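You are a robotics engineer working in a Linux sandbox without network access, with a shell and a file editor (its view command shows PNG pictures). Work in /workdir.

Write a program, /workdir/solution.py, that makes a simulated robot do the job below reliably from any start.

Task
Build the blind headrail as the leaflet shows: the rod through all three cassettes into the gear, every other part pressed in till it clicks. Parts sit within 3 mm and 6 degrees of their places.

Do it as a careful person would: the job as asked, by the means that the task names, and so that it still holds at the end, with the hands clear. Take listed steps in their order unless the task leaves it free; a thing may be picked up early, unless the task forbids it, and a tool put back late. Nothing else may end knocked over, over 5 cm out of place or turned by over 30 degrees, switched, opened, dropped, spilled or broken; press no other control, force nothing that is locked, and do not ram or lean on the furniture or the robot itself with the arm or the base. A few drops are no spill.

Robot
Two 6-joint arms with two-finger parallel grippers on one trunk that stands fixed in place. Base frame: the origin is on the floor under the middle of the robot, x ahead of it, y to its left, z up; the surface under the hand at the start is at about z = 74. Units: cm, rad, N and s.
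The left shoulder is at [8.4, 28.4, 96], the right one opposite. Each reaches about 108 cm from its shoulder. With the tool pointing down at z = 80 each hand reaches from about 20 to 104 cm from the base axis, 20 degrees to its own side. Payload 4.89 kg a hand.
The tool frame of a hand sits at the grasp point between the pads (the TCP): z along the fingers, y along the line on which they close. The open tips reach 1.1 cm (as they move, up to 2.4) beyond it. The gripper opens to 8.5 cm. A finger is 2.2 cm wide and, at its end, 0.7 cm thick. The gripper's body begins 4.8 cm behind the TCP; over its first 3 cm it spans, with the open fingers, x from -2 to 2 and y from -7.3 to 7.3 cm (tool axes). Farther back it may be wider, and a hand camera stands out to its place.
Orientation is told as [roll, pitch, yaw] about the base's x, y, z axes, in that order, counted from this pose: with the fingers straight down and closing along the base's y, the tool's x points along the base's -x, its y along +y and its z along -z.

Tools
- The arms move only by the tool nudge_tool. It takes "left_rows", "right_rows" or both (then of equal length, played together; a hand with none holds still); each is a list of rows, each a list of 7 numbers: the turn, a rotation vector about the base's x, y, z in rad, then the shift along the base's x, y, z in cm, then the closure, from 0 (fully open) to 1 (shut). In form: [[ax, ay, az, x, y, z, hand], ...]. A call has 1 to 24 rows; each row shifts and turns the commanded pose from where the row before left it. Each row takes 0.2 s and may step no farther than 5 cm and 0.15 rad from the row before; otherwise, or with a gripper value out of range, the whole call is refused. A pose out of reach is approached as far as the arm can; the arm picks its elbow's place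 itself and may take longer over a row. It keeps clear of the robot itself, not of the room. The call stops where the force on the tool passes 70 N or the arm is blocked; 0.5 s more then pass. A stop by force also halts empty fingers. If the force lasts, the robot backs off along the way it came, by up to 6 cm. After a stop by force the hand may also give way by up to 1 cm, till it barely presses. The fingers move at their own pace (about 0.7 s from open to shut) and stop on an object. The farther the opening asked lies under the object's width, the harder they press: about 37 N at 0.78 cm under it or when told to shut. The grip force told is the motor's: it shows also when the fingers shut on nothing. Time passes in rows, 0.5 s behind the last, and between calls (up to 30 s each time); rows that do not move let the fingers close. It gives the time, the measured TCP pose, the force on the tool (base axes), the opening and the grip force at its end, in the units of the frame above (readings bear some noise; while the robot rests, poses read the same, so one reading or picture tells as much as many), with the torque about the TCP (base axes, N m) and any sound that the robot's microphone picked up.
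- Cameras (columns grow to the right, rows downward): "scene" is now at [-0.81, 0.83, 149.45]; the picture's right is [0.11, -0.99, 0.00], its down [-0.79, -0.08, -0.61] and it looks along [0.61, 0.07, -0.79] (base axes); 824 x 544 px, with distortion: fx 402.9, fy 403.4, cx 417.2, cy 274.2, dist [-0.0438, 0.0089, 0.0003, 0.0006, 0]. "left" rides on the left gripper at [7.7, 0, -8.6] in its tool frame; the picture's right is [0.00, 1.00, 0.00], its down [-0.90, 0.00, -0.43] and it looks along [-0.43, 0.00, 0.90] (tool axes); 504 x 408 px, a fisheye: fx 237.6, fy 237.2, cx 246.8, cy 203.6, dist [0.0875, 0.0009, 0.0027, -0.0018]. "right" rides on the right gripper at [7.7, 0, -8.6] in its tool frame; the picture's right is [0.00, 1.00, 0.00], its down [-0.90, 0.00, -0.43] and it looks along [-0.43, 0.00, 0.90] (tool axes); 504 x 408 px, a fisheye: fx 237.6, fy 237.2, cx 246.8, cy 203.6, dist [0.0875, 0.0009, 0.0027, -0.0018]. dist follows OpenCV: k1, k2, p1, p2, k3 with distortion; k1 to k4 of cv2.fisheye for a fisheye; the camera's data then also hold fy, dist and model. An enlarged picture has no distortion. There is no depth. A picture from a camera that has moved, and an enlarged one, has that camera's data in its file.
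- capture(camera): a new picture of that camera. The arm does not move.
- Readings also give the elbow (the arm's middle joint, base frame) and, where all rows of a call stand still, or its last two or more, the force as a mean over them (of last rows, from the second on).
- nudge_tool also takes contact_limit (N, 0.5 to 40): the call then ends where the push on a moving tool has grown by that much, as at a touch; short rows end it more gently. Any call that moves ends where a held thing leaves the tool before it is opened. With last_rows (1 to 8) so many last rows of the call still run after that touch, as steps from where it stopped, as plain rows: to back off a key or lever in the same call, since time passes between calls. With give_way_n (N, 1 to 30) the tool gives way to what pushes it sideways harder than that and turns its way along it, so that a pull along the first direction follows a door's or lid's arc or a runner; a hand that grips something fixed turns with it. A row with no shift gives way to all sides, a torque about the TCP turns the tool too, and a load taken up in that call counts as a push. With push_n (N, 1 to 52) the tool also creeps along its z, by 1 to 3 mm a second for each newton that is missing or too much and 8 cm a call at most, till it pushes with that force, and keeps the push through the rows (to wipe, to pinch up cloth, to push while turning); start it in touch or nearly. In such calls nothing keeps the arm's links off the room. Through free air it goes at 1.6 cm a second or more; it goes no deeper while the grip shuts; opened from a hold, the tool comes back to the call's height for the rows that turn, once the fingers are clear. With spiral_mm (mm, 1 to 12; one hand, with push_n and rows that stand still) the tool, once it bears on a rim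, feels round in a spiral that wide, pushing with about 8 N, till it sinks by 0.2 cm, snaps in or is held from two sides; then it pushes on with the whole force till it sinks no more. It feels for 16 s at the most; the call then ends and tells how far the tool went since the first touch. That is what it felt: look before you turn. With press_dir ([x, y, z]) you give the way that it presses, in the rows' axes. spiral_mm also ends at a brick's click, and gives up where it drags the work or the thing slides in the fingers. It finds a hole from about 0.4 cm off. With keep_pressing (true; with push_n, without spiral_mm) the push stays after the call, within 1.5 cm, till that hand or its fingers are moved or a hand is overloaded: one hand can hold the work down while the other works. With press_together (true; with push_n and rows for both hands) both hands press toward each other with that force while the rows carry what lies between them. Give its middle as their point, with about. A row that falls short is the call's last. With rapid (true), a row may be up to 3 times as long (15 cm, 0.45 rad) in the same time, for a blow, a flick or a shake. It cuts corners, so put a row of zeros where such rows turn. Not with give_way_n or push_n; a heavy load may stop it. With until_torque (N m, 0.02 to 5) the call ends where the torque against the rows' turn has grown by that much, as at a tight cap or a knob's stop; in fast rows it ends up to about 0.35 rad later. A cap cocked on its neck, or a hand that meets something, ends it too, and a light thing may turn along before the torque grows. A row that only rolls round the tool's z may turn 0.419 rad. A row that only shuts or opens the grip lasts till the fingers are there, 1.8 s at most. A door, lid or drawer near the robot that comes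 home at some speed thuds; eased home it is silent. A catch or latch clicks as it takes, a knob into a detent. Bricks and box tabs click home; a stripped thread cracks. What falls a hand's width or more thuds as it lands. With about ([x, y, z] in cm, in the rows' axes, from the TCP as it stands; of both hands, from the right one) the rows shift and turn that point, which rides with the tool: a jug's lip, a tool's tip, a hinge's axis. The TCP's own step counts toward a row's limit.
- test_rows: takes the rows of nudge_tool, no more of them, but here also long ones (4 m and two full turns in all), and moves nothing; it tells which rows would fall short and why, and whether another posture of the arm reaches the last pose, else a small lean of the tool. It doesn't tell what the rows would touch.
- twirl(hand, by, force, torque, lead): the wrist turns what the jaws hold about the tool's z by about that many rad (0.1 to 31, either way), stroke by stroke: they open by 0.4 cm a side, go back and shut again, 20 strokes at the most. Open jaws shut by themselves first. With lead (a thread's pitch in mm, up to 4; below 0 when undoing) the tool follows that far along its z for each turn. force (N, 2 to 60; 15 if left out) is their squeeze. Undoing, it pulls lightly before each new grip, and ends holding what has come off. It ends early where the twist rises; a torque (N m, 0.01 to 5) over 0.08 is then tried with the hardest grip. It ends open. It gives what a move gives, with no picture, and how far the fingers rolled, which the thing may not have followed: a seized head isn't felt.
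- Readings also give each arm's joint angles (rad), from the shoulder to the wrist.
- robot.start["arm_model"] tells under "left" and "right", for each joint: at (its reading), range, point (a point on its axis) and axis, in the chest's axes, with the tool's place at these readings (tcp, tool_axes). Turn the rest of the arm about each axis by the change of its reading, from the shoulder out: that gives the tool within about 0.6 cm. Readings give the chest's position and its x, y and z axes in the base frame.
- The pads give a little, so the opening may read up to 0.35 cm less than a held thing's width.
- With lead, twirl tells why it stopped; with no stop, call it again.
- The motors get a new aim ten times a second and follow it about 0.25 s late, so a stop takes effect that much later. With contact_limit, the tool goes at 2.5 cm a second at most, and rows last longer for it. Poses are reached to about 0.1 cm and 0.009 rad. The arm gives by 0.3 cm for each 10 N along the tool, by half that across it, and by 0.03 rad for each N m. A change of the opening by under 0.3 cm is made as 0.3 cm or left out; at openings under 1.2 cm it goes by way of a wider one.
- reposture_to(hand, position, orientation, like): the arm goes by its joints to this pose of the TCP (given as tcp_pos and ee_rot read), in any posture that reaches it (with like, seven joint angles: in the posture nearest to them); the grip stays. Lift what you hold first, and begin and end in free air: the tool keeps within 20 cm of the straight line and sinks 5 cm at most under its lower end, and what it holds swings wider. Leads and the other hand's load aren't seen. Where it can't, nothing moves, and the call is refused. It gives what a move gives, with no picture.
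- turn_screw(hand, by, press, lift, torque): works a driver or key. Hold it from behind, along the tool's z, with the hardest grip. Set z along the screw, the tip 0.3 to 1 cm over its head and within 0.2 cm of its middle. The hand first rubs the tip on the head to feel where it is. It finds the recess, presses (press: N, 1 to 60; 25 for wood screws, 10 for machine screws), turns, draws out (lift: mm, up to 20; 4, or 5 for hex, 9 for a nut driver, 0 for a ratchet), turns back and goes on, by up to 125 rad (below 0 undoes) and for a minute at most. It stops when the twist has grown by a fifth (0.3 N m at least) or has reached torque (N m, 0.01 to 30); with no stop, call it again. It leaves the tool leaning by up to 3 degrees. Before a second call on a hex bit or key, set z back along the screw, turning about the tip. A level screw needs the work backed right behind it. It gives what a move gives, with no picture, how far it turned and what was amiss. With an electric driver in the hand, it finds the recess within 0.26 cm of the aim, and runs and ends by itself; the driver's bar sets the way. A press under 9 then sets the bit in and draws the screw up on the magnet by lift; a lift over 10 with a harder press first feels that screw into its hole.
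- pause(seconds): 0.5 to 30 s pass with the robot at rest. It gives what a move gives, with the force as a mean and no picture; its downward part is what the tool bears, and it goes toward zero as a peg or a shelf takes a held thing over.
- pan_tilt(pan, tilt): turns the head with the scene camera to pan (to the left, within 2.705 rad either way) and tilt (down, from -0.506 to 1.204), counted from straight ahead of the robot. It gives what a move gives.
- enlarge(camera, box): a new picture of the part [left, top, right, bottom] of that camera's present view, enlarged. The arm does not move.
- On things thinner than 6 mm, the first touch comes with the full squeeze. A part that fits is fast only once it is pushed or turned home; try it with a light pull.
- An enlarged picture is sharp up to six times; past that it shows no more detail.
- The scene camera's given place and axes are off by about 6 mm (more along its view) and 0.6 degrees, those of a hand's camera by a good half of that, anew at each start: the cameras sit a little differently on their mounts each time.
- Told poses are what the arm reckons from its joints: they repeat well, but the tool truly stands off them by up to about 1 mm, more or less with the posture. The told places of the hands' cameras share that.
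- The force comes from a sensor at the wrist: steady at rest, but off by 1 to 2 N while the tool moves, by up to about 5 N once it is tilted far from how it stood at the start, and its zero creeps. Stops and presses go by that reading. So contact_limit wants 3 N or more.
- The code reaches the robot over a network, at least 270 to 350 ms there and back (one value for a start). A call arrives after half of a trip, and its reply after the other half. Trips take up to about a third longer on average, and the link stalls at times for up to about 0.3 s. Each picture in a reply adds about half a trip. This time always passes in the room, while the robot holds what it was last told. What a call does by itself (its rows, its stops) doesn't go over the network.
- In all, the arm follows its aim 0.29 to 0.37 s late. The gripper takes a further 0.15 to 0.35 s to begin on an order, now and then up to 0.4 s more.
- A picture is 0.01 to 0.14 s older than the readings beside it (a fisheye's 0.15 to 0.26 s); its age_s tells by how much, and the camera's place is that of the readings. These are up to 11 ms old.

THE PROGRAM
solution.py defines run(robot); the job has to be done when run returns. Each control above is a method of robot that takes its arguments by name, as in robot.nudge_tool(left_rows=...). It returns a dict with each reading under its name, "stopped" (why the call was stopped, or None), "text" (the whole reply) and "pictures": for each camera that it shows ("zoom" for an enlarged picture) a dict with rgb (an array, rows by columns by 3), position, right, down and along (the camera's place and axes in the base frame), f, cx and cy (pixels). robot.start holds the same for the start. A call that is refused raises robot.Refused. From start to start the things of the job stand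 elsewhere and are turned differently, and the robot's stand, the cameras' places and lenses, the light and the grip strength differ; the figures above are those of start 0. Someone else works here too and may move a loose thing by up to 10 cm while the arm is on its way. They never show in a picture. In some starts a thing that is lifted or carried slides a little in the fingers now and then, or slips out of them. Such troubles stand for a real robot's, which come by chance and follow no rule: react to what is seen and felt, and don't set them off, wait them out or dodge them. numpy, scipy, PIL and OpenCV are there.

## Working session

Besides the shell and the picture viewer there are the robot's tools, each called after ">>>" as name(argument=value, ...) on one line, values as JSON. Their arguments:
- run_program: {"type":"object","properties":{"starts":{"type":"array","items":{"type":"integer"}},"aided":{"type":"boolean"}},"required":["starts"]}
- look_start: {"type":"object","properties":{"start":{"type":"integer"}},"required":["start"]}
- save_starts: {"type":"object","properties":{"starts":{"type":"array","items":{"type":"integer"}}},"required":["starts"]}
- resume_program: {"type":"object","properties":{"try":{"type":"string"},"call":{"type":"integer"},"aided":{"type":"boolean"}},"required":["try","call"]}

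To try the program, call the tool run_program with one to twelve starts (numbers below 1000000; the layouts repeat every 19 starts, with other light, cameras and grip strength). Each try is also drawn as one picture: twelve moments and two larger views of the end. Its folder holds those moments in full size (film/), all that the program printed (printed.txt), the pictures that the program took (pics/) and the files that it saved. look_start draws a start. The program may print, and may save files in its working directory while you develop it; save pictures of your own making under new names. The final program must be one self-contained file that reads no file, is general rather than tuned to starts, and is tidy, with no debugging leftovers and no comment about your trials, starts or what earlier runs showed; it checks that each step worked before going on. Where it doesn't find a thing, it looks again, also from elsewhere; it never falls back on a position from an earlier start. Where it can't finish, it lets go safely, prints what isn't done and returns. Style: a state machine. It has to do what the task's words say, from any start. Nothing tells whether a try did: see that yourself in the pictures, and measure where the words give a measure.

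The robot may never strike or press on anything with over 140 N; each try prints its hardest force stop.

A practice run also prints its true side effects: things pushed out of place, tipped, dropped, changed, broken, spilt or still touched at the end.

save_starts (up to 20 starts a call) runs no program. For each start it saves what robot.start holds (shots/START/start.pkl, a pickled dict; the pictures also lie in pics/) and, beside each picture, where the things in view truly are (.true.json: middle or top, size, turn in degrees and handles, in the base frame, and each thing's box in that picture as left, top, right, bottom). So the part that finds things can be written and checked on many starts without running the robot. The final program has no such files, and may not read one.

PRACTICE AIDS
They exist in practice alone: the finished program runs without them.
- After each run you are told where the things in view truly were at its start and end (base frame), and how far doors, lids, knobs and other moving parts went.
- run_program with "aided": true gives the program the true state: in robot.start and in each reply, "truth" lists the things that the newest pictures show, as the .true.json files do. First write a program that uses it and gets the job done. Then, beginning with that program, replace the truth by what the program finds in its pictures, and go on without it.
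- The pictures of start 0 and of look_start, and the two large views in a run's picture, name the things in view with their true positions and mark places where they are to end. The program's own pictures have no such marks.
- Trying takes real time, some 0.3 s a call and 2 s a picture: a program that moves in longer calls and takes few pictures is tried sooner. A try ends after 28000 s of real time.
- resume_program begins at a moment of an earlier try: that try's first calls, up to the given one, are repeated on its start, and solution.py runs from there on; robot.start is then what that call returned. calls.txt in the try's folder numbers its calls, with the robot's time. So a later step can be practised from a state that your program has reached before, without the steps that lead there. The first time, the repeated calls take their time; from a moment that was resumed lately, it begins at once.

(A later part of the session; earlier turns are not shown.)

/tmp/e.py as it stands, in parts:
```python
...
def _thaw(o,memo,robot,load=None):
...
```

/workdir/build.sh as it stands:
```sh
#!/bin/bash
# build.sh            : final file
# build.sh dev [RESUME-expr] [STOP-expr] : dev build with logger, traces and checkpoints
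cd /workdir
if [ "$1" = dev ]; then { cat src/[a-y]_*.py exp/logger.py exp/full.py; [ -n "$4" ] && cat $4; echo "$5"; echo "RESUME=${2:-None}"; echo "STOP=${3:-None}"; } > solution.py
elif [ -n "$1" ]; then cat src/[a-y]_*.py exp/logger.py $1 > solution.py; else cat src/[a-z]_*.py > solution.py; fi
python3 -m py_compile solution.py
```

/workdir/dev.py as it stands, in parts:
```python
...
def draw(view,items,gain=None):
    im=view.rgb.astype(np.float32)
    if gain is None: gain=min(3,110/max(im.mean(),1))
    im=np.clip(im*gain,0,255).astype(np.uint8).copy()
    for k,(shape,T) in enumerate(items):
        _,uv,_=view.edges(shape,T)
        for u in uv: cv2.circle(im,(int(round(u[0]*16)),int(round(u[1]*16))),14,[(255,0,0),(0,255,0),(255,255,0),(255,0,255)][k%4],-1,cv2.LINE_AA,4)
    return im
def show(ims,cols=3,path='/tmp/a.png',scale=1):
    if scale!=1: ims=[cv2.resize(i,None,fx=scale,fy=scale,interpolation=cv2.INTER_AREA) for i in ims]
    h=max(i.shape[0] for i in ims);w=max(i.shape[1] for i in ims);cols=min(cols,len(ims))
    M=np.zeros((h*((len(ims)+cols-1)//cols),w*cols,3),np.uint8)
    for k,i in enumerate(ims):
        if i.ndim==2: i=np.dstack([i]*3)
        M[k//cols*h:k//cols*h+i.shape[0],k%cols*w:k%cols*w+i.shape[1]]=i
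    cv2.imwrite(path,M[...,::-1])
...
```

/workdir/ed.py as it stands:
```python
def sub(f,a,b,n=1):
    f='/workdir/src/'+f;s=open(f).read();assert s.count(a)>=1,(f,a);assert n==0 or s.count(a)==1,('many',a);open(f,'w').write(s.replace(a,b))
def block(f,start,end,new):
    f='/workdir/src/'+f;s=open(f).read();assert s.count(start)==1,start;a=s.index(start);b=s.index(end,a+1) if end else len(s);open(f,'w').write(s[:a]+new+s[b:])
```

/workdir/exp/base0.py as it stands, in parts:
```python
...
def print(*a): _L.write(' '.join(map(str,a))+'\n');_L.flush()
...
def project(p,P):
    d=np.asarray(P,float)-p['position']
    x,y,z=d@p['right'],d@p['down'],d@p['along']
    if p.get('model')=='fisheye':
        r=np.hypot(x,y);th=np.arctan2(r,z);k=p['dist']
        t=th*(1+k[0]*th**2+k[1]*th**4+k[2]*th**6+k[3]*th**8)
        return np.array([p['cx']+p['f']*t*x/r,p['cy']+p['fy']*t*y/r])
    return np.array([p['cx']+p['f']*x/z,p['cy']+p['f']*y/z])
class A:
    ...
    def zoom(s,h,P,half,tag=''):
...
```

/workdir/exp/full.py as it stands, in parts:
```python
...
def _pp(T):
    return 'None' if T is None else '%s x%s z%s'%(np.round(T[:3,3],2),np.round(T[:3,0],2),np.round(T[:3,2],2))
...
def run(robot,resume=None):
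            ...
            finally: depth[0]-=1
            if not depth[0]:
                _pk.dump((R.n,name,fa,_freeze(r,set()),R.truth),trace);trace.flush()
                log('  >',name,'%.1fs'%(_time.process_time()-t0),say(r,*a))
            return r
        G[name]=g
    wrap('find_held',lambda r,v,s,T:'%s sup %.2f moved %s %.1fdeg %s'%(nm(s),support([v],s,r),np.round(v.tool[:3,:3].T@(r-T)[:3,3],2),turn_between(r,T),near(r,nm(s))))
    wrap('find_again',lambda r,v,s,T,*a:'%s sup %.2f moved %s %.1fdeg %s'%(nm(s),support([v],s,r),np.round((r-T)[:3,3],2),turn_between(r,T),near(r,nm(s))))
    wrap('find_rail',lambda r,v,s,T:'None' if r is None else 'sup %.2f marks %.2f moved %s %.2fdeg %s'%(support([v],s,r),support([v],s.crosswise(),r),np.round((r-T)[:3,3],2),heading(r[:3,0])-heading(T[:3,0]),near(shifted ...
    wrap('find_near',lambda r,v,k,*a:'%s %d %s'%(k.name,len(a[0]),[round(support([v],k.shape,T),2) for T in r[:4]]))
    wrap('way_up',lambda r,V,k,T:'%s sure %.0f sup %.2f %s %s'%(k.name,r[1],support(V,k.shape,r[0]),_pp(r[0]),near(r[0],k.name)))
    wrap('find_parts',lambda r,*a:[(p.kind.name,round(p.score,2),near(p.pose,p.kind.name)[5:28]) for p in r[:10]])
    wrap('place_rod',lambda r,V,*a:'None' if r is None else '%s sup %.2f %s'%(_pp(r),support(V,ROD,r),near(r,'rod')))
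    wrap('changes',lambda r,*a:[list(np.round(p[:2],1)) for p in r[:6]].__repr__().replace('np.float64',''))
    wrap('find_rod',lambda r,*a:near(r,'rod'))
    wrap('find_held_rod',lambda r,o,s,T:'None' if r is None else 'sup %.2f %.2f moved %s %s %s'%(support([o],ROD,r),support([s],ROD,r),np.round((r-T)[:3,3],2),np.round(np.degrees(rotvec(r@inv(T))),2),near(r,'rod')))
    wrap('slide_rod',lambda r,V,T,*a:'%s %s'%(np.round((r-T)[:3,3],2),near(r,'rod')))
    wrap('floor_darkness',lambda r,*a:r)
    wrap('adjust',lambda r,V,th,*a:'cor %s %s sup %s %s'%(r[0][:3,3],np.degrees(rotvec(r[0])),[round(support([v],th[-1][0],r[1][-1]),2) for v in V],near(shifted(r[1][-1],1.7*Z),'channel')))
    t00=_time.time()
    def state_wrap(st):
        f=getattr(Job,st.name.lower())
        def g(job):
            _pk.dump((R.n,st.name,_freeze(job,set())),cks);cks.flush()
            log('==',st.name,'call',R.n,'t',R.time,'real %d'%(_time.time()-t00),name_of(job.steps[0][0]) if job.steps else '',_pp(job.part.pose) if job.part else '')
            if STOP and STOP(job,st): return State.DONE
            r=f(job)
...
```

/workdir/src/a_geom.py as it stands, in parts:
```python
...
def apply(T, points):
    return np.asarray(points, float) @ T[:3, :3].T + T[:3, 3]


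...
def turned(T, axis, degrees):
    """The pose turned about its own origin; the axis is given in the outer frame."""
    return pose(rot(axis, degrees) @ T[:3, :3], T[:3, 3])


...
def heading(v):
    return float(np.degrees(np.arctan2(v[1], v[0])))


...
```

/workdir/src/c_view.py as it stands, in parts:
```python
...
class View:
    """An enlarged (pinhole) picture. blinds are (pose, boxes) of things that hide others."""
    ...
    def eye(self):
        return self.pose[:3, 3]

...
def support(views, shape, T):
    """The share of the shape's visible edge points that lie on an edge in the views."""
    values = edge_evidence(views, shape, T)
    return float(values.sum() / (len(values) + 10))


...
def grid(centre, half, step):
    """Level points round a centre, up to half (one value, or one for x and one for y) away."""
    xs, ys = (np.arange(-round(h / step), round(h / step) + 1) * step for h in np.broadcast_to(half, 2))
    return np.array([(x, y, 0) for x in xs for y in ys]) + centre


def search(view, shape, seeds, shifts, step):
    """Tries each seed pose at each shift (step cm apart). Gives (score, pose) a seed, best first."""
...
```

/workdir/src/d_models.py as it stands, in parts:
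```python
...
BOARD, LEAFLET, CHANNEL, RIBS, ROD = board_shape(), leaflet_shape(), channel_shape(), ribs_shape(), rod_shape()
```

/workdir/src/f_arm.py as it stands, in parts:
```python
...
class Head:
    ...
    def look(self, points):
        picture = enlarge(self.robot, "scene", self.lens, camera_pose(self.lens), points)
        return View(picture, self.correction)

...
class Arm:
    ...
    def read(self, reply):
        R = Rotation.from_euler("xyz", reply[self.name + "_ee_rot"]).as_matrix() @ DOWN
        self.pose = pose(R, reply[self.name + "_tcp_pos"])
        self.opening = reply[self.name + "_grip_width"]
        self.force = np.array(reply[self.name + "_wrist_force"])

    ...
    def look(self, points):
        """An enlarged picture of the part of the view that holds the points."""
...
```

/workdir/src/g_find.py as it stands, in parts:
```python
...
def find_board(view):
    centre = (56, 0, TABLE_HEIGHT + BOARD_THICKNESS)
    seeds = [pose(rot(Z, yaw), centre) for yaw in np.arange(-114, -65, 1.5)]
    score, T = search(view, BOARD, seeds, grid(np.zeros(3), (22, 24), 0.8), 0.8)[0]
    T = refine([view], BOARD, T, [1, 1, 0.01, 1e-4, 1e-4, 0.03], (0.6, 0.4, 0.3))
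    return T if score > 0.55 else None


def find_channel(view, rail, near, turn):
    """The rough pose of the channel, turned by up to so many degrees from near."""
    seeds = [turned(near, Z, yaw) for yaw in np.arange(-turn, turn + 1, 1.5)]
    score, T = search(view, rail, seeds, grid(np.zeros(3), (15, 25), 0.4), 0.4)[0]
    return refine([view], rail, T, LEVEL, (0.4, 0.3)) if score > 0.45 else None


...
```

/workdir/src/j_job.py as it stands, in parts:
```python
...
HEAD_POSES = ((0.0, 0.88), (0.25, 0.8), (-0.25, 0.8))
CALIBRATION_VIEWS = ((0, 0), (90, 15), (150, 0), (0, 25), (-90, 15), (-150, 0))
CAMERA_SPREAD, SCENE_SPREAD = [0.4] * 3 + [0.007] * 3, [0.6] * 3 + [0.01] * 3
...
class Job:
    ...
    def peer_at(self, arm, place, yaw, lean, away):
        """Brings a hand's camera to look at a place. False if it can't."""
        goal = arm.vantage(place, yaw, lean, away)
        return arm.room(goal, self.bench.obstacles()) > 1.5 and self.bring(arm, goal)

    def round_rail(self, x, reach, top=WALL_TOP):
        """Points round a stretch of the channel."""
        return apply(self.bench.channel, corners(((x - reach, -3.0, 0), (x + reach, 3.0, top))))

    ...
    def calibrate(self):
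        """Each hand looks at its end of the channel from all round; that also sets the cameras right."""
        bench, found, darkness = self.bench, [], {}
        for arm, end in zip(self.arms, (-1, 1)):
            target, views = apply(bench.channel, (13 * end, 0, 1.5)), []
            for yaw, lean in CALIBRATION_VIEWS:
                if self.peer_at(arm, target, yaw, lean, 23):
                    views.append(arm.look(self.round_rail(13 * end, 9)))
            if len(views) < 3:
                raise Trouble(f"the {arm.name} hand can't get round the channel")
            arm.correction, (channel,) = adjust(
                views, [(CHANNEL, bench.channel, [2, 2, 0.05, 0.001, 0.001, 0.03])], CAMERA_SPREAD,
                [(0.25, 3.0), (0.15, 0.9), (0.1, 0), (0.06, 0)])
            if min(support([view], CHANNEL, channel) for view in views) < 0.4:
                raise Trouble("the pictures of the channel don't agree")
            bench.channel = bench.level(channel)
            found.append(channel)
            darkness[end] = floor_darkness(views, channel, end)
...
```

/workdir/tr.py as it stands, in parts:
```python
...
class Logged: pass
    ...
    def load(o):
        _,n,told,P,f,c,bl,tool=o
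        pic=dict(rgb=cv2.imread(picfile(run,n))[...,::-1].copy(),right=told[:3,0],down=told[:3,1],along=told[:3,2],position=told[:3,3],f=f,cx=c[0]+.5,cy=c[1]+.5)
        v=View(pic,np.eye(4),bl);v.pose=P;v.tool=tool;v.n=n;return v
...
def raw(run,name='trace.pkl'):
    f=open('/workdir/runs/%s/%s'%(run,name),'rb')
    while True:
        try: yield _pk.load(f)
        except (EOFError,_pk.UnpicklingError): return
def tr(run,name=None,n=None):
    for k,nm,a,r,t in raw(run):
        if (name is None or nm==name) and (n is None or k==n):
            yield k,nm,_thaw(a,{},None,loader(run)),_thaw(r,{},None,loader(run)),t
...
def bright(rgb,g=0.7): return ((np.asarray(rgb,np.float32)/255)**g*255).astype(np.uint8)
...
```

View /tmp/a.png

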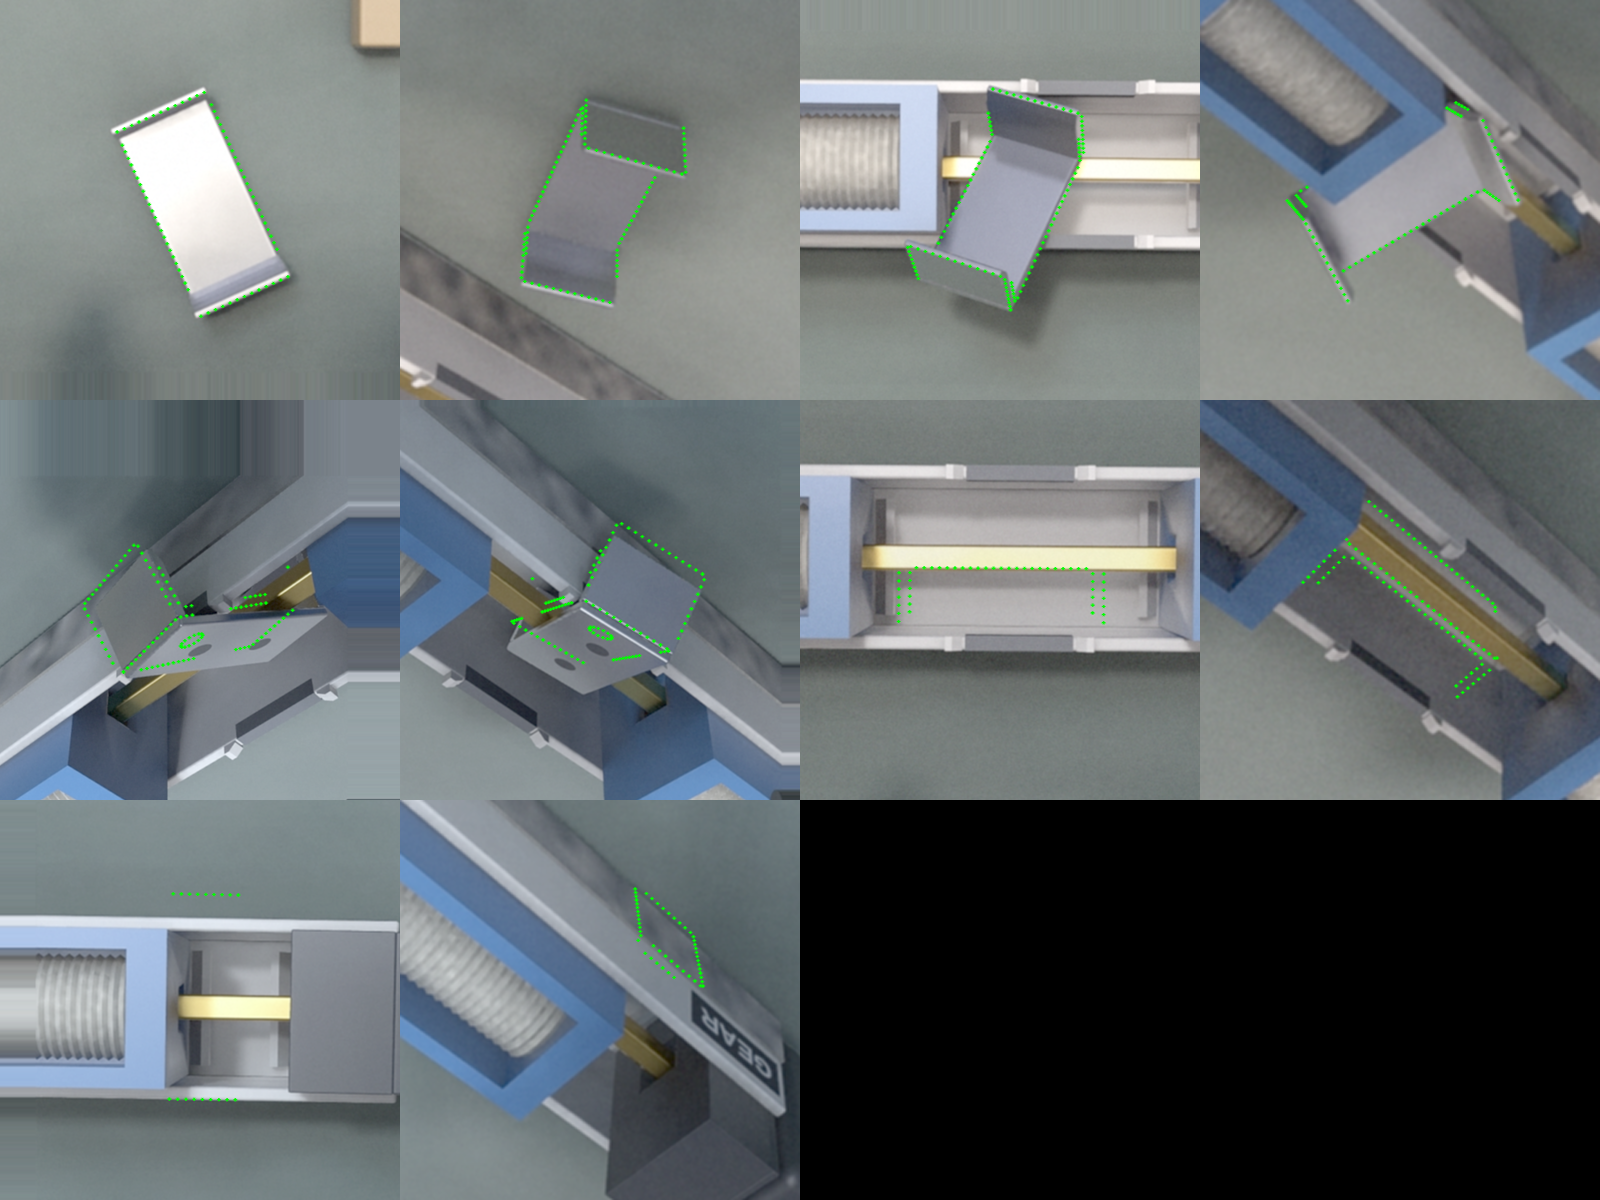

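```bash
cd /workdir && python3 - <<'E'
exec(open('ed.py').read())
sub('j_job.py','CALIBRATION_VIEWS = ((0, 0), (90, 15), (150, 0), (0, 25), (-90, 15), (-150, 0))',
 'CALIBRATION_VIEWS = ((13, 0, 0), (13, 90, 15), (13, 150, 0), (13, 0, 25), (13, -90, 15), (13, -150, 0),\n                     (1, 0, 0), (-11, 0, 0))')
sub('j_job.py','''            target, views = apply(bench.channel, (13 * end, 0, 1.5)), []
            for yaw, lean in CALIBRATION_VIEWS:
                if self.peer_at(arm, target, yaw, lean, 23):
                    views.append(arm.look(self.round_rail(13 * end, 9)))
            if len(views) < 3:
''','''            views = []
            for x, yaw, lean in CALIBRATION_VIEWS:
                if self.peer_at(arm, apply(bench.channel, (x * end, 0, 1.5)), yaw, lean, 23):
                    views.append(arm.look(self.round_rail(x * end, 9)))
            if len(views) < 4:
''')
sub('j_job.py','"""Each hand looks at its end of the channel from all round; that also sets the cameras right."""','"""Each hand looks at the channel from all round and along it; that also sets the cameras right."""')
s=open('exp/full.py').read()
s=s.replace("""'cor %s %s sup %s %s'%(r[0][:3,3],""","""'yaw %.2f cor %s %s sup %s %s'%(heading(r[1][-1][:3,0]),r[0][:3,3],""")
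s=s.replace("""'sup %.2f marks %.2f moved %s %.2fdeg %s'%(support([v],s,r),""","""'yaw %.2f sup %.2f marks %.2f moved %s %.2fdeg %s'%(heading(r[:3,0]),support([v],s,r),""")
open('exp/full.py','w').write(s)
E
grep -h "> adjust" runs/025_start1{07,11}/out.txt | cut -c1-200
./build.sh dev None "lambda job,st: st.name=='SURVEY'"
```

```text
  > adjust 0.5s cor [0.776 0.318 0.71 ] [ 0.25  -1.754  3.452] sup [0.63, 0.54, 0.62, 0.95, 0.62, 0.63] TRUE d=[-1.05  0.05 -0.16] yaw -90.0 tilt 0
  > adjust 0.4s cor [-0.016 -0.067  0.058] [-0.555  0.006  3.128] sup [0.57, 0.46, 0.52, 0.87, 0.46] TRUE d=[ 1.35 -0.22  0.06] yaw -90.0 tilt 0
  > adjust 0.5s cor [0.159 0.266 0.628] [-0.023 -0.055  0.274] sup [0.96, 0.96, 0.95, 0.96, 0.92, 0.96] TRUE d=[-0.03 -0.02 -0.01] yaw -90.0 tilt 0
  > adjust 0.5s cor [ 0.098  0.075 -0.103] [-0.116 -0.275  0.747] sup [0.94, 0.91, 0.95, 0.96, 0.95] TRUE d=[0.17 0.   0.05] yaw -90.0 tilt 0
  > adjust 1.2s cor [-1.122 -0.443 -0.681] [-0.072 -0.141  0.329] sup [0.0, 0.98, 0.95, 0.0, 0.98, 0.95] 
  > adjust 0.5s cor [ 0.204 -0.034 -0.335] [ 0.01   0.901 -0.875] sup [0.95, 0.96, 0.95, 0.96, 0.9, 0.95] TRUE d=[0.3  0.06 0.04] yaw -90.0 tilt 0
  > adjust 0.5s cor [-0.043 -0.153 -0.454] [-0.061  0.094 -0.142] sup [0.92, 0.87, 0.94, 0.95, 0.92, 0.93] TRUE d=[ 0.08 -0.02  0.07] yaw -90.0 tilt 0
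  > adjust 1.2s cor [ 0.691  0.349 -0.492] [-0.044 -0.133 -0.738] sup [0.0, 0.98, 0.95, 0.7, 0.98, 0.96] 
```

>>> run_program(starts=[107,111,108,103], aided=true)

```text
start 107: the program ran to its end; ended at 92 s after 62 calls; force stops 0; side effects: none; picture: runs/026_start107/film.png
truly, at the start (base frame, cm): drive rod middle [55.8, 10.0, 76.3], turned -90.0 degrees; winder gear middle [48.1, 32.0, 76.1], turned 169.0 degrees; cord cassette middle [84.3, -6.5, 75.9], turned 154.0 degrees; cord cassette middle [80.8, -27.5, 76.3], turned -50.0 degrees; cord cassette middle [75.8, -38.1, 75.9], turned -143.0 degrees; end plug middle [47.9, -29.5, 75.4], turned -180.0 degrees; mounting clip middle [82.8, 41.2, 75.2], turned -110.0 degrees; mounting clip middle [92.3, 46.0, 74.8], turned 89.0 degrees; headrail channel middle [66.3, 13.0, 76.6], turned -90.0 degrees; headrail work board middle [65.3, 7.0, 75.0], turned -90.0 degrees
truly, at the end (base frame, cm): drive rod middle [55.8, 10.0, 76.3], turned -90.0 degrees; winder gear middle [48.1, 32.0, 76.1], turned 169.0 degrees; cord cassette middle [84.3, -6.5, 75.9], turned 154.0 degrees; cord cassette middle [80.8, -27.5, 76.3], turned -50.0 degrees; cord cassette middle [75.8, -38.1, 75.9], turned -143.0 degrees; end plug middle [47.9, -29.5, 75.4], turned -180.0 degrees; mounting clip middle [82.8, 41.2, 75.2], turned -110.0 degrees; mounting clip middle [92.3, 46.0, 74.8], turned 89.0 degrees

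start 111: the program ran to its end; ended at 98 s after 65 calls; force stops 0; side effects: none; picture: runs/026_start111/film.png
truly, at the start (base frame, cm): drive rod middle [45.8, 0.0, 76.3], turned -90.0 degrees; winder gear middle [56.2, 41.5, 76.1], turned 70.0 degrees; cord cassette middle [68.3, -5.6, 76.3], turned 125.0 degrees; cord cassette middle [73.1, -37.1, 75.9], turned 98.0 degrees; cord cassette middle [55.0, -44.6, 76.3], turned 106.0 degrees; end plug middle [59.9, -23.7, 75.8], turned -42.0 degrees; mounting clip middle [49.2, 36.0, 75.7], turned 36.0 degrees; mounting clip middle [50.1, 13.1, 75.7], turned -47.0 degrees; headrail channel middle [56.3, 3.0, 76.6], turned -90.0 degrees; headrail work board middle [55.3, -3.0, 75.0], turned -90.0 degrees
truly, at the end (base frame, cm): drive rod middle [45.8, 0.0, 76.3], turned -90.0 degrees; winder gear middle [56.2, 41.5, 76.1], turned 70.0 degrees; cord cassette middle [68.3, -5.6, 76.3], turned 125.0 degrees; cord cassette middle [73.1, -37.1, 75.9], turned 98.0 degrees; cord cassette middle [55.0, -44.6, 76.3], turned 106.0 degrees; end plug middle [59.9, -23.7, 75.8], turned -42.0 degrees; mounting clip middle [49.2, 36.0, 75.7], turned 36.0 degrees; mounting clip middle [50.1, 13.1, 75.7], turned -47.0 degrees

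start 108: the program ran to its end; ended at 98 s after 62 calls; force stops 0; side effects: none; picture: runs/026_start108/film.png
truly, at the start (base frame, cm): drive rod middle [35.8, 0.0, 76.3], turned -90.0 degrees; winder gear middle [53.0, 8.7, 76.5], turned -88.0 degrees; cord cassette middle [46.3, -23.0, 76.3], turned -4.0 degrees; cord cassette middle [40.8, -42.5, 76.3], turned 101.0 degrees; cord cassette middle [32.1, -38.1, 76.3], turned 38.0 degrees; end plug middle [42.5, -17.3, 75.8], turned -86.0 degrees; mounting clip middle [52.6, -2.2, 75.7], turned 59.0 degrees; mounting clip middle [62.0, 19.3, 75.2], turned -11.0 degrees; headrail channel middle [46.3, 3.0, 76.6], turned -90.0 degrees; headrail work board middle [45.3, -3.0, 75.0], turned -90.0 degrees; headrail leaflet middle [83.5, -0.7, 87.3], turned -97.0 degrees
truly, at the end (base frame, cm): drive rod middle [35.8, 0.0, 76.3], turned -90.0 degrees; winder gear middle [53.0, 8.7, 76.5], turned -88.0 degrees; cord cassette middle [46.3, -23.0, 76.3], turned -4.0 degrees; cord cassette middle [40.8, -42.5, 76.3], turned 101.0 degrees; cord cassette middle [32.1, -38.1, 76.3], turned 38.0 degrees; end plug middle [42.5, -17.3, 75.8], turned -86.0 degrees; mounting clip middle [52.6, -2.2, 75.7], turned 59.0 degrees; mounting clip middle [62.0, 19.3, 75.2], turned -11.0 degrees

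start 103: the program ran to its end; ended at 95 s after 62 calls; force stops 0; side effects: none; picture: runs/026_start103/film.png
truly, at the start (base frame, cm): drive rod middle [45.8, 10.0, 76.3], turned -90.0 degrees; winder gear middle [41.6, 41.3, 76.5], turned -75.0 degrees; cord cassette middle [74.2, -30.3, 75.9], turned -46.0 degrees; cord cassette middle [63.7, -0.5, 76.3], turned -27.0 degrees; cord cassette middle [75.7, -10.2, 75.4], turned 147.0 degrees; end plug middle [60.6, -12.9, 75.8], turned 133.0 degrees; mounting clip middle [51.6, 49.0, 75.7], turned 68.0 degrees; mounting clip middle [47.6, 30.3, 75.7], turned 98.0 degrees; headrail work board middle [55.3, 7.0, 75.0], turned -90.0 degrees; headrail channel middle [56.3, 13.0, 76.6], turned -90.0 degrees
truly, at the end (base frame, cm): drive rod middle [45.8, 10.0, 76.3], turned -90.0 degrees; winder gear middle [41.6, 41.3, 76.5], turned -75.0 degrees; cord cassette middle [74.2, -30.3, 75.9], turned -46.0 degrees; cord cassette middle [63.7, -0.5, 76.3], turned -27.0 degrees; cord cassette middle [75.7, -10.2, 75.4], turned 147.0 degrees; end plug middle [60.6, -12.9, 75.8], turned 133.0 degrees; mounting clip middle [51.6, 49.0, 75.7], turned 68.0 degrees; mounting clip middle [47.6, 30.3, 75.7], turned 98.0 degrees
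```

```bash
cd /workdir && grep -h "> adjust" runs/026*/out.txt | cut -c1-200; grep -h "> adjust" runs/022*/out.txt runs/023*/out.txt runs/024*/out.txt runs/025*/out.txt| grep TRUE | awk '{print}' | cut -c1-160 | grep -v "sup \[0.9" | head -20
```

```text
  > adjust 0.7s yaw -89.91 cor [ 0.098  0.259 -0.839] [-0.1    0.025 -0.232] sup [0.94, 0.96, 0.93, 0.96, 0.92, 0.93, 0.92, 0.94] TRUE d=[0.03 0.04 0.07] yaw -90.0 tilt 0
  > adjust 0.6s yaw -90.06 cor [-0.55  -0.171  0.408] [ 0.018 -0.16  -0.125] sup [0.93, 0.9, 0.93, 0.95, 0.94, 0.93, 0.95] TRUE d=[ 0.02 -0.05  0.13] yaw -90.0 tilt 0
  > adjust 1.2s yaw -89.99 cor [-0.322 -0.008 -0.44 ] [ 0.639 -0.134 -0.347] sup [0.0, 0.98, 0.95, 0.0, 0.98, 0.96] 
  > adjust 0.6s yaw -90.08 cor [0.126 0.266 0.642] [-0.006 -0.017  0.297] sup [0.95, 0.96, 0.94, 0.96, 0.91, 0.96, 0.96, 0.96] TRUE d=[-0.03 -0.01 -0.03] yaw -90.0 tilt 0
  > adjust 0.5s yaw -89.91 cor [-0.146  0.07  -0.079] [-0.064  0.287  0.031] sup [0.95, 0.92, 0.95, 0.96, 0.95, 0.94, 0.95] TRUE d=[-0.01  0.01 -0.  ] yaw -90.0 tilt 0
  > adjust 1.3s yaw -89.99 cor [-0.611 -0.454 -0.674] [-0.08  -0.419 -0.004] sup [0.0, 0.98, 0.95, 0.0, 0.98, 0.95] 
  > adjust 0.6s yaw -90.01 cor [-0.1    0.121 -0.43 ] [-0.09  -0.149  0.154] sup [0.95, 0.93, 0.93, 0.96, 0.9, 0.94, 0.96, 0.96] TRUE d=[-0.09  0.01 -0.01] yaw -90.0 tilt 0
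  > adjust 0.6s yaw -89.95 cor [-0.306  0.068 -0.17 ] [ 0.127 -0.019 -0.32 ] sup [0.95, 0.9, 0.95, 0.96, 0.96, 0.95, 0.95] TRUE d=[0.04 0.   0.09] yaw -90.0 tilt 0
  > adjust 1.3s yaw -89.98 cor [ 0.03  -0.112  1.122] [-0.881  0.152  0.227] sup [0.0, 0.98, 0.95, 0.84, 0.98, 0.96] 
  > adjust 0.7s yaw -89.88 cor [ 0.495 -0.043 -0.319] [0.015 0.184 0.137] sup [0.95, 0.96, 0.95, 0.96, 0.92, 0.95, 0.95, 0.96] TRUE d=[ 0.01  0.08 -0.02] yaw -90.0 tilt 0
  > adjust 0.6s yaw -90.00 cor [-0.066 -0.107 -0.492] [ 0.028  0.173 -0.176] sup [0.92, 0.93, 0.93, 0.95, 0.94, 0.93, 0.93, 0.94] TRUE d=[ 0.07 -0.01  0.07] yaw -90.0 tilt 0
  > adjust 1.3s yaw -89.94 cor [ 0.13   0.488 -0.608] [-0.047  0.216 -0.301] sup [0.0, 0.98, 0.95, 0.7, 0.98, 0.96] 
  > adjust 1.3s cor [ 0.086 -0.191  0.159] [ 0.249 -0.185 -0.275] sup [0.0, 0.98, 0.95, 0.0, 0.98, 0.96] TRUE d=[ 0.03  0.01 -0.  ] yaw -90.0 tilt 0
  > adjust 1.5s cor [ 0.337 -0.006 -0.075] [ 0.113  0.549 -0.045] sup [0.0, 0.98, 0.95, 0.0, 0.98, 0.96] TRUE d=[ 0.04 -0.04 -0.  ] yaw -90.0 tilt 0
  > adjust 1.7s cor [-0.453  0.528  0.868] [-0.446 -0.319 -0.207] sup [0.0, 0.97, 0.96, 0.0, 0.98, 0.96] TRUE d=[ 0.07 -0.01 -0.  ] yaw -90.0 tilt 0
  > adjust 0.5s cor [0.776 0.318 0.71 ] [ 0.25  -1.754  3.452] sup [0.63, 0.54, 0.62, 0.95, 0.62, 0.63] TRUE d=[-1.05  0.05 -0.16] yaw -90.0 tilt 0
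  > adjust 0.4s cor [-0.016 -0.067  0.058] [-0.555  0.006  3.128] sup [0.57, 0.46, 0.52, 0.87, 0.46] TRUE d=[ 1.35 -0.22  0.06] yaw -90.0 tilt 0
```

```bash
cd /workdir && cat > /tmp/v4.py <<'E'
exec(open('/workdir/tr.py').read())
import itertools
for run in sorted(glob.glob('/workdir/runs/02[2-6]*')):
    run=os.path.basename(run)
    if not os.path.exists('/workdir/runs/%s/trace.pkl'%run): continue
    k,nm,a,r,t=next(raw(run))
    if nm!='adjust': continue
    a=_thaw(a,{},None,nopics);r=_thaw(r,{},None,nopics);T=a[1][0][1];F=r[1][0]
    print(run,np.round((T-F)[:2,3],1),round(heading(T[:3,0])+90,1),end=' | ')
run='025_start107'
import json
fs=sorted(glob.glob('/workdir/runs/%s/pics/*zoom.png'%run),key=lambda f:int(os.path.basename(f).split('_')[0]))
m=json.load(open(fs[0][:-4]+'.json'));print(m.keys())
pic=dict(m,rgb=cv2.imread(fs[0])[...,::-1].copy())
v=View(pic,np.eye(4));b=find_board(v);c=find_channel(v,CHANNEL,b,30);print(_pp(b),_pp(c))
seeds=[turned(b,Z,yaw) for yaw in np.arange(-30,31,1.5)]
for s,T in search(v,CHANNEL,seeds,grid(np.zeros(3),(15,25),.4),.4)[:5]: print(round(s,3),_pp(T))
im=draw(v,[(CHANNEL,c)]);uv=v.project(c[:3,3]).astype(int)
show([cv2.resize(x[uv[1]-50:uv[1]+50,uv[0]-130:uv[0]+130],None,fx=4,fy=4,interpolation=cv2.INTER_CUBIC) for x in (bright(v.rgb),im)],1)
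E
python3 /tmp/v4.py
```

```text
022_start1 [ 1.2 -0. ] 0.1 | 022_start11 [-1.  -0.3] -0.5 | 022_start12 [0.9 0.4] -0.2 | 022_start13 [-0.8  0.5] 0.2 | 022_start14 [-0.4  1.1] -1.3 | 022_start15 [1.1 0.7] 0.0 | 022_start16 [-0.2 -0.5] -0.1 | 022_start17 [-1.4  0.1] 0.7 | 022_start18 [-0.3 -0.4] -0.0 | 022_start5 [0.2 0.1] 0.4 | 022_start7 [0.9 0.7] -0.1 | 022_start8 [ 2.7 -0.3] 0.4 | 023_start100 [0.1 0.6] 0.2 | 023_start101 [-0.1 -0.9] 0.6 | 023_start102 [-0.5  1.1] 0.1 | 023_start103 [-1.7 -0.6] -0.4 | 023_start104 [ 1.  -0.8] -1.1 | 023_start105 [-0.6 -1.2] 1.8 | 023_start106 [-0.5  1.1] 0.0 | 023_start107 [-0.1 -1.4] -0.0 | 023_start108 [0.9 0.2] 0.3 | 023_start109 [ 1.2 -0.6] 0.5 | 023_start110 [ 1.3 -0.9] -0.5 | 023_start111 [0.2 0.5] -0.3 | 024_start101 [-0.1 -0.9] 0.5 | 024_start102 [-0.3  1.1] 0.1 | 024_start103 [-1.6 -0.6] -0.4 | 024_start105 [-0.6 -1.1] 1.7 | 024_start107 [-0.1 -1.4] -0.0 | 024_start108 [0.9 0.2] 0.3 | 024_start110 [ 1.3 -0.9] -0.7 | 025_start103 [-1.6 -0.7] -0.5 | 025_start104 [ 1.  -0.8] -1.1 | 025_start106 [-0.6  1.1] -0.0 | 025_start107 [ 0.5 -1.5] -2.4 | 025_start108 [0.9 0.2] 0.3 | 025_start109 [ 1.2 -0.6] 0.5 | 025_start111 [0.1 0.5] -0.3 | 026_start103 [-1.6 -0.6] -0.5 | 026_start107 [-0.  -1.4] -0.0 | 026_start108 [1.  0.2] 0.3 | 026_start111 [0.4 0.5] -0.3 | dict_keys(['position', 'right', 'down', 'along', 'f', 'cx', 'cy', 'age_s'])
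[65.02  5.88 74.9 ] x[-0. -1.  0.] z[0. 0. 1.] [65.74 11.52 74.9 ] x[-0.04 -1.    0.  ] z[0. 0. 1.]
0.889 [65.82 11.88 74.9 ] x[-0.03 -1.    0.  ] z[0. 0. 1.]
0.885 [65.82 11.88 74.9 ] x[-0. -1.  0.] z[0. 0. 1.]
0.88 [65.82 11.88 74.9 ] x[ 0.03 -1.    0.  ] z[0. 0. 1.]
0.84 [65.82 11.88 74.9 ] x[-0.05 -1.    0.  ] z[0. 0. 1.]
0.826 [65.82 11.48 74.9 ] x[ 0.05 -1.    0.  ] z[0. 0. 1.]
```

View /tmp/a.png

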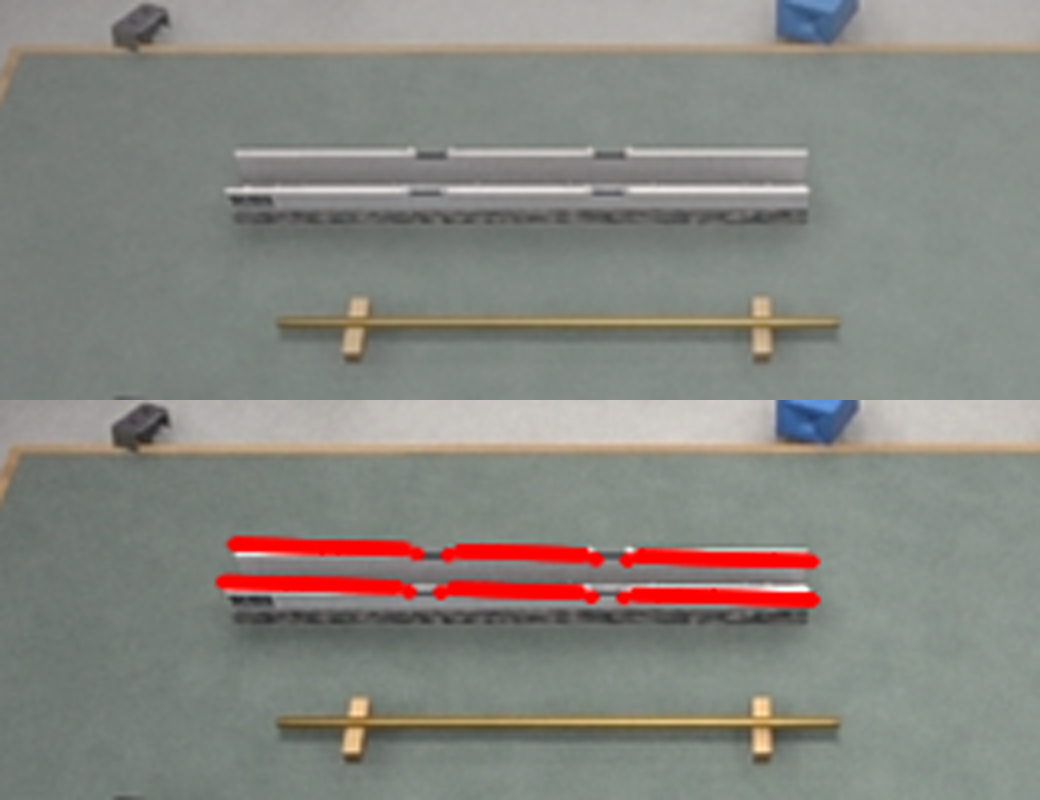

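```bash
cd /workdir && grep -E "^   \[(62[1-5]|6(49|5[0-3])|67[6-9]|680|70[3-8])\]" runs/025_start111/out.txt | grep -v enlarge | cut -c1-150; grep -h -B3 "PRINT PICK_ROD: the right" runs/02[2-5]*/out.txt | grep -v "^--" | grep "left the tool" | grep '^   \[' | cut -c1-170
```

```text
   [622] t=1152.1 r 9 6 [57.47, -18.26, 81.77] [0.0, 0.174, -1.267] F [-0.4, 0.0, 1.2] w 2.49 g 0.1  
   [623] t=1155.1 r 10 6 [57.27, -17.85, 79.26] [0.0, 0.174, -1.267] F [-0.5, 0.4, 1.0] w 2.49 g 0.0  
   [624] t=1157.3 r 3  [57.27, -17.86, 79.26] [0.0, 0.174, -1.267] F [-0.5, 0.1, 1.1] w 0.52 g 41.2  
   [625] t=1159.5 r 8  [57.26, -17.9, 85.73] [0.002, 0.174, -1.267] F [-0.5, 0.5, 0.3] w 0.0 g 36.2 stopped in row 8 (right hand): the held thing left
   [650] t=1197.5 r 9 6 [54.47, -18.47, 79.93] [0.0, -0.002, -1.252] F [0.0, 0.0, 0.4] w 2.49 g 0.0  
   [651] t=1200.5 r 10 6 [54.47, -18.46, 77.54] [0.0, -0.002, -1.252] F [-0.5, 0.2, 0.8] w 2.49 g 0.1  
   [652] t=1202.7 r 3  [54.47, -18.46, 77.55] [0.0, -0.002, -1.252] F [-0.2, 0.4, 0.7] w 0.49 g 40.6  
   [653] t=1204.8 r 8  [54.43, -18.49, 84.0] [0.0, -0.002, -1.252] F [-0.4, -0.4, 0.7] w 0.0 g 35.4 stopped in row 8 (right hand): the held thing left
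   [677] t=1237.0 r 8 6 [55.61, -18.27, 79.99] [0.0, 0.002, -1.225] F [-0.1, 0.2, 0.9] w 2.49 g 0.1  
   [678] t=1240.0 r 10 6 [55.65, -18.24, 77.41] [0.0, 0.002, -1.225] F [-0.9, 0.1, 0.6] w 2.49 g 0.1  
   [679] t=1242.1 r 3  [55.66, -18.23, 77.42] [0.0, 0.002, -1.224] F [-0.5, -0.2, 0.3] w 0.49 g 40.9  
   [680] t=1244.4 r 8  [55.59, -18.24, 83.95] [0.0, 0.002, -1.225] F [-0.6, 0.4, 0.3] w 0.0 g 35.3 stopped in row 8 (right hand): the held thing left 
   [704] t=1276.2 r 8 6 [55.69, -18.19, 80.01] [0.002, 0.0, -1.224] F [-0.3, -0.3, 0.7] w 2.49 g 0.0  
   [705] t=1279.2 r 10 6 [55.73, -18.36, 77.4] [0.002, 0.002, -1.224] F [0.0, -0.3, 0.7] w 2.49 g 0.1  
   [706] t=1281.4 r 3  [55.74, -18.36, 77.41] [0.002, 0.002, -1.222] F [-0.2, -0.2, 0.7] w 0.49 g 41.1  
   [707] t=1284.0 r 8  [55.71, -18.37, 83.97] [0.002, 0.0, -1.224] F [-0.4, 0.5, -0.7] w 0.49 g 41.1  
   [822] t=1886.3 r 2  [46.05, -32.09, 84.75] [0.0, -0.002, -1.592] F [0.8, 0.4, -0.4] w 0.0 g 29.6 stopped in row 2 (right hand): the held thing left the tool; the comma
   [566] t=1108.9 r 10  [58.2, -28.34, 84.47] [0.003, -0.007, -1.64] F [0.8, -0.6, -0.5] w 0.0 g 33.0 stopped in row 7 (right hand): the held thing left the tool; the com
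   [566] t=1041.1 r 10  [60.56, -28.72, 84.56] [-0.002, -0.002, -1.562] F [0.1, 0.5, 0.1] w 0.0 g 34.7 stopped in row 9 (right hand): the held thing left the tool; the co
   [594] t=1086.7 r 8  [57.49, -20.5, 82.39] [0.002, 0.001, -1.571] F [-0.2, 0.0, 0.3] w 0.0 g 34.8 stopped in row 6 (right hand): the held thing left the tool; the comma
   [659] t=1225.0 r 8  [55.94, 6.52, 83.02] [-0.004, -0.003, -1.576] F [-0.2, -0.4, 0.3] w 0.0 g 31.6 stopped in row 6 (right hand): the held thing left the tool; the com
   [689] t=1274.0 r 10  [60.69, -6.34, 84.72] [-0.005, 0.002, -1.586] F [-0.2, 0.0, 0.6] w 0.0 g 33.0 stopped in row 5 (right hand): the held thing left the tool; the com
   [625] t=1159.5 r 8  [57.26, -17.9, 85.73] [0.002, 0.174, -1.267] F [-0.5, 0.5, 0.3] w 0.0 g 36.2 stopped in row 8 (right hand): the held thing left the tool; the comma
   [653] t=1204.8 r 8  [54.43, -18.49, 84.0] [0.0, -0.002, -1.252] F [-0.4, -0.4, 0.7] w 0.0 g 35.4 stopped in row 8 (right hand): the held thing left the tool; the comma
   [680] t=1244.4 r 8  [55.59, -18.24, 83.95] [0.0, 0.002, -1.225] F [-0.6, 0.4, 0.3] w 0.0 g 35.3 stopped in row 8 (right hand): the held thing left the tool; the comman
```

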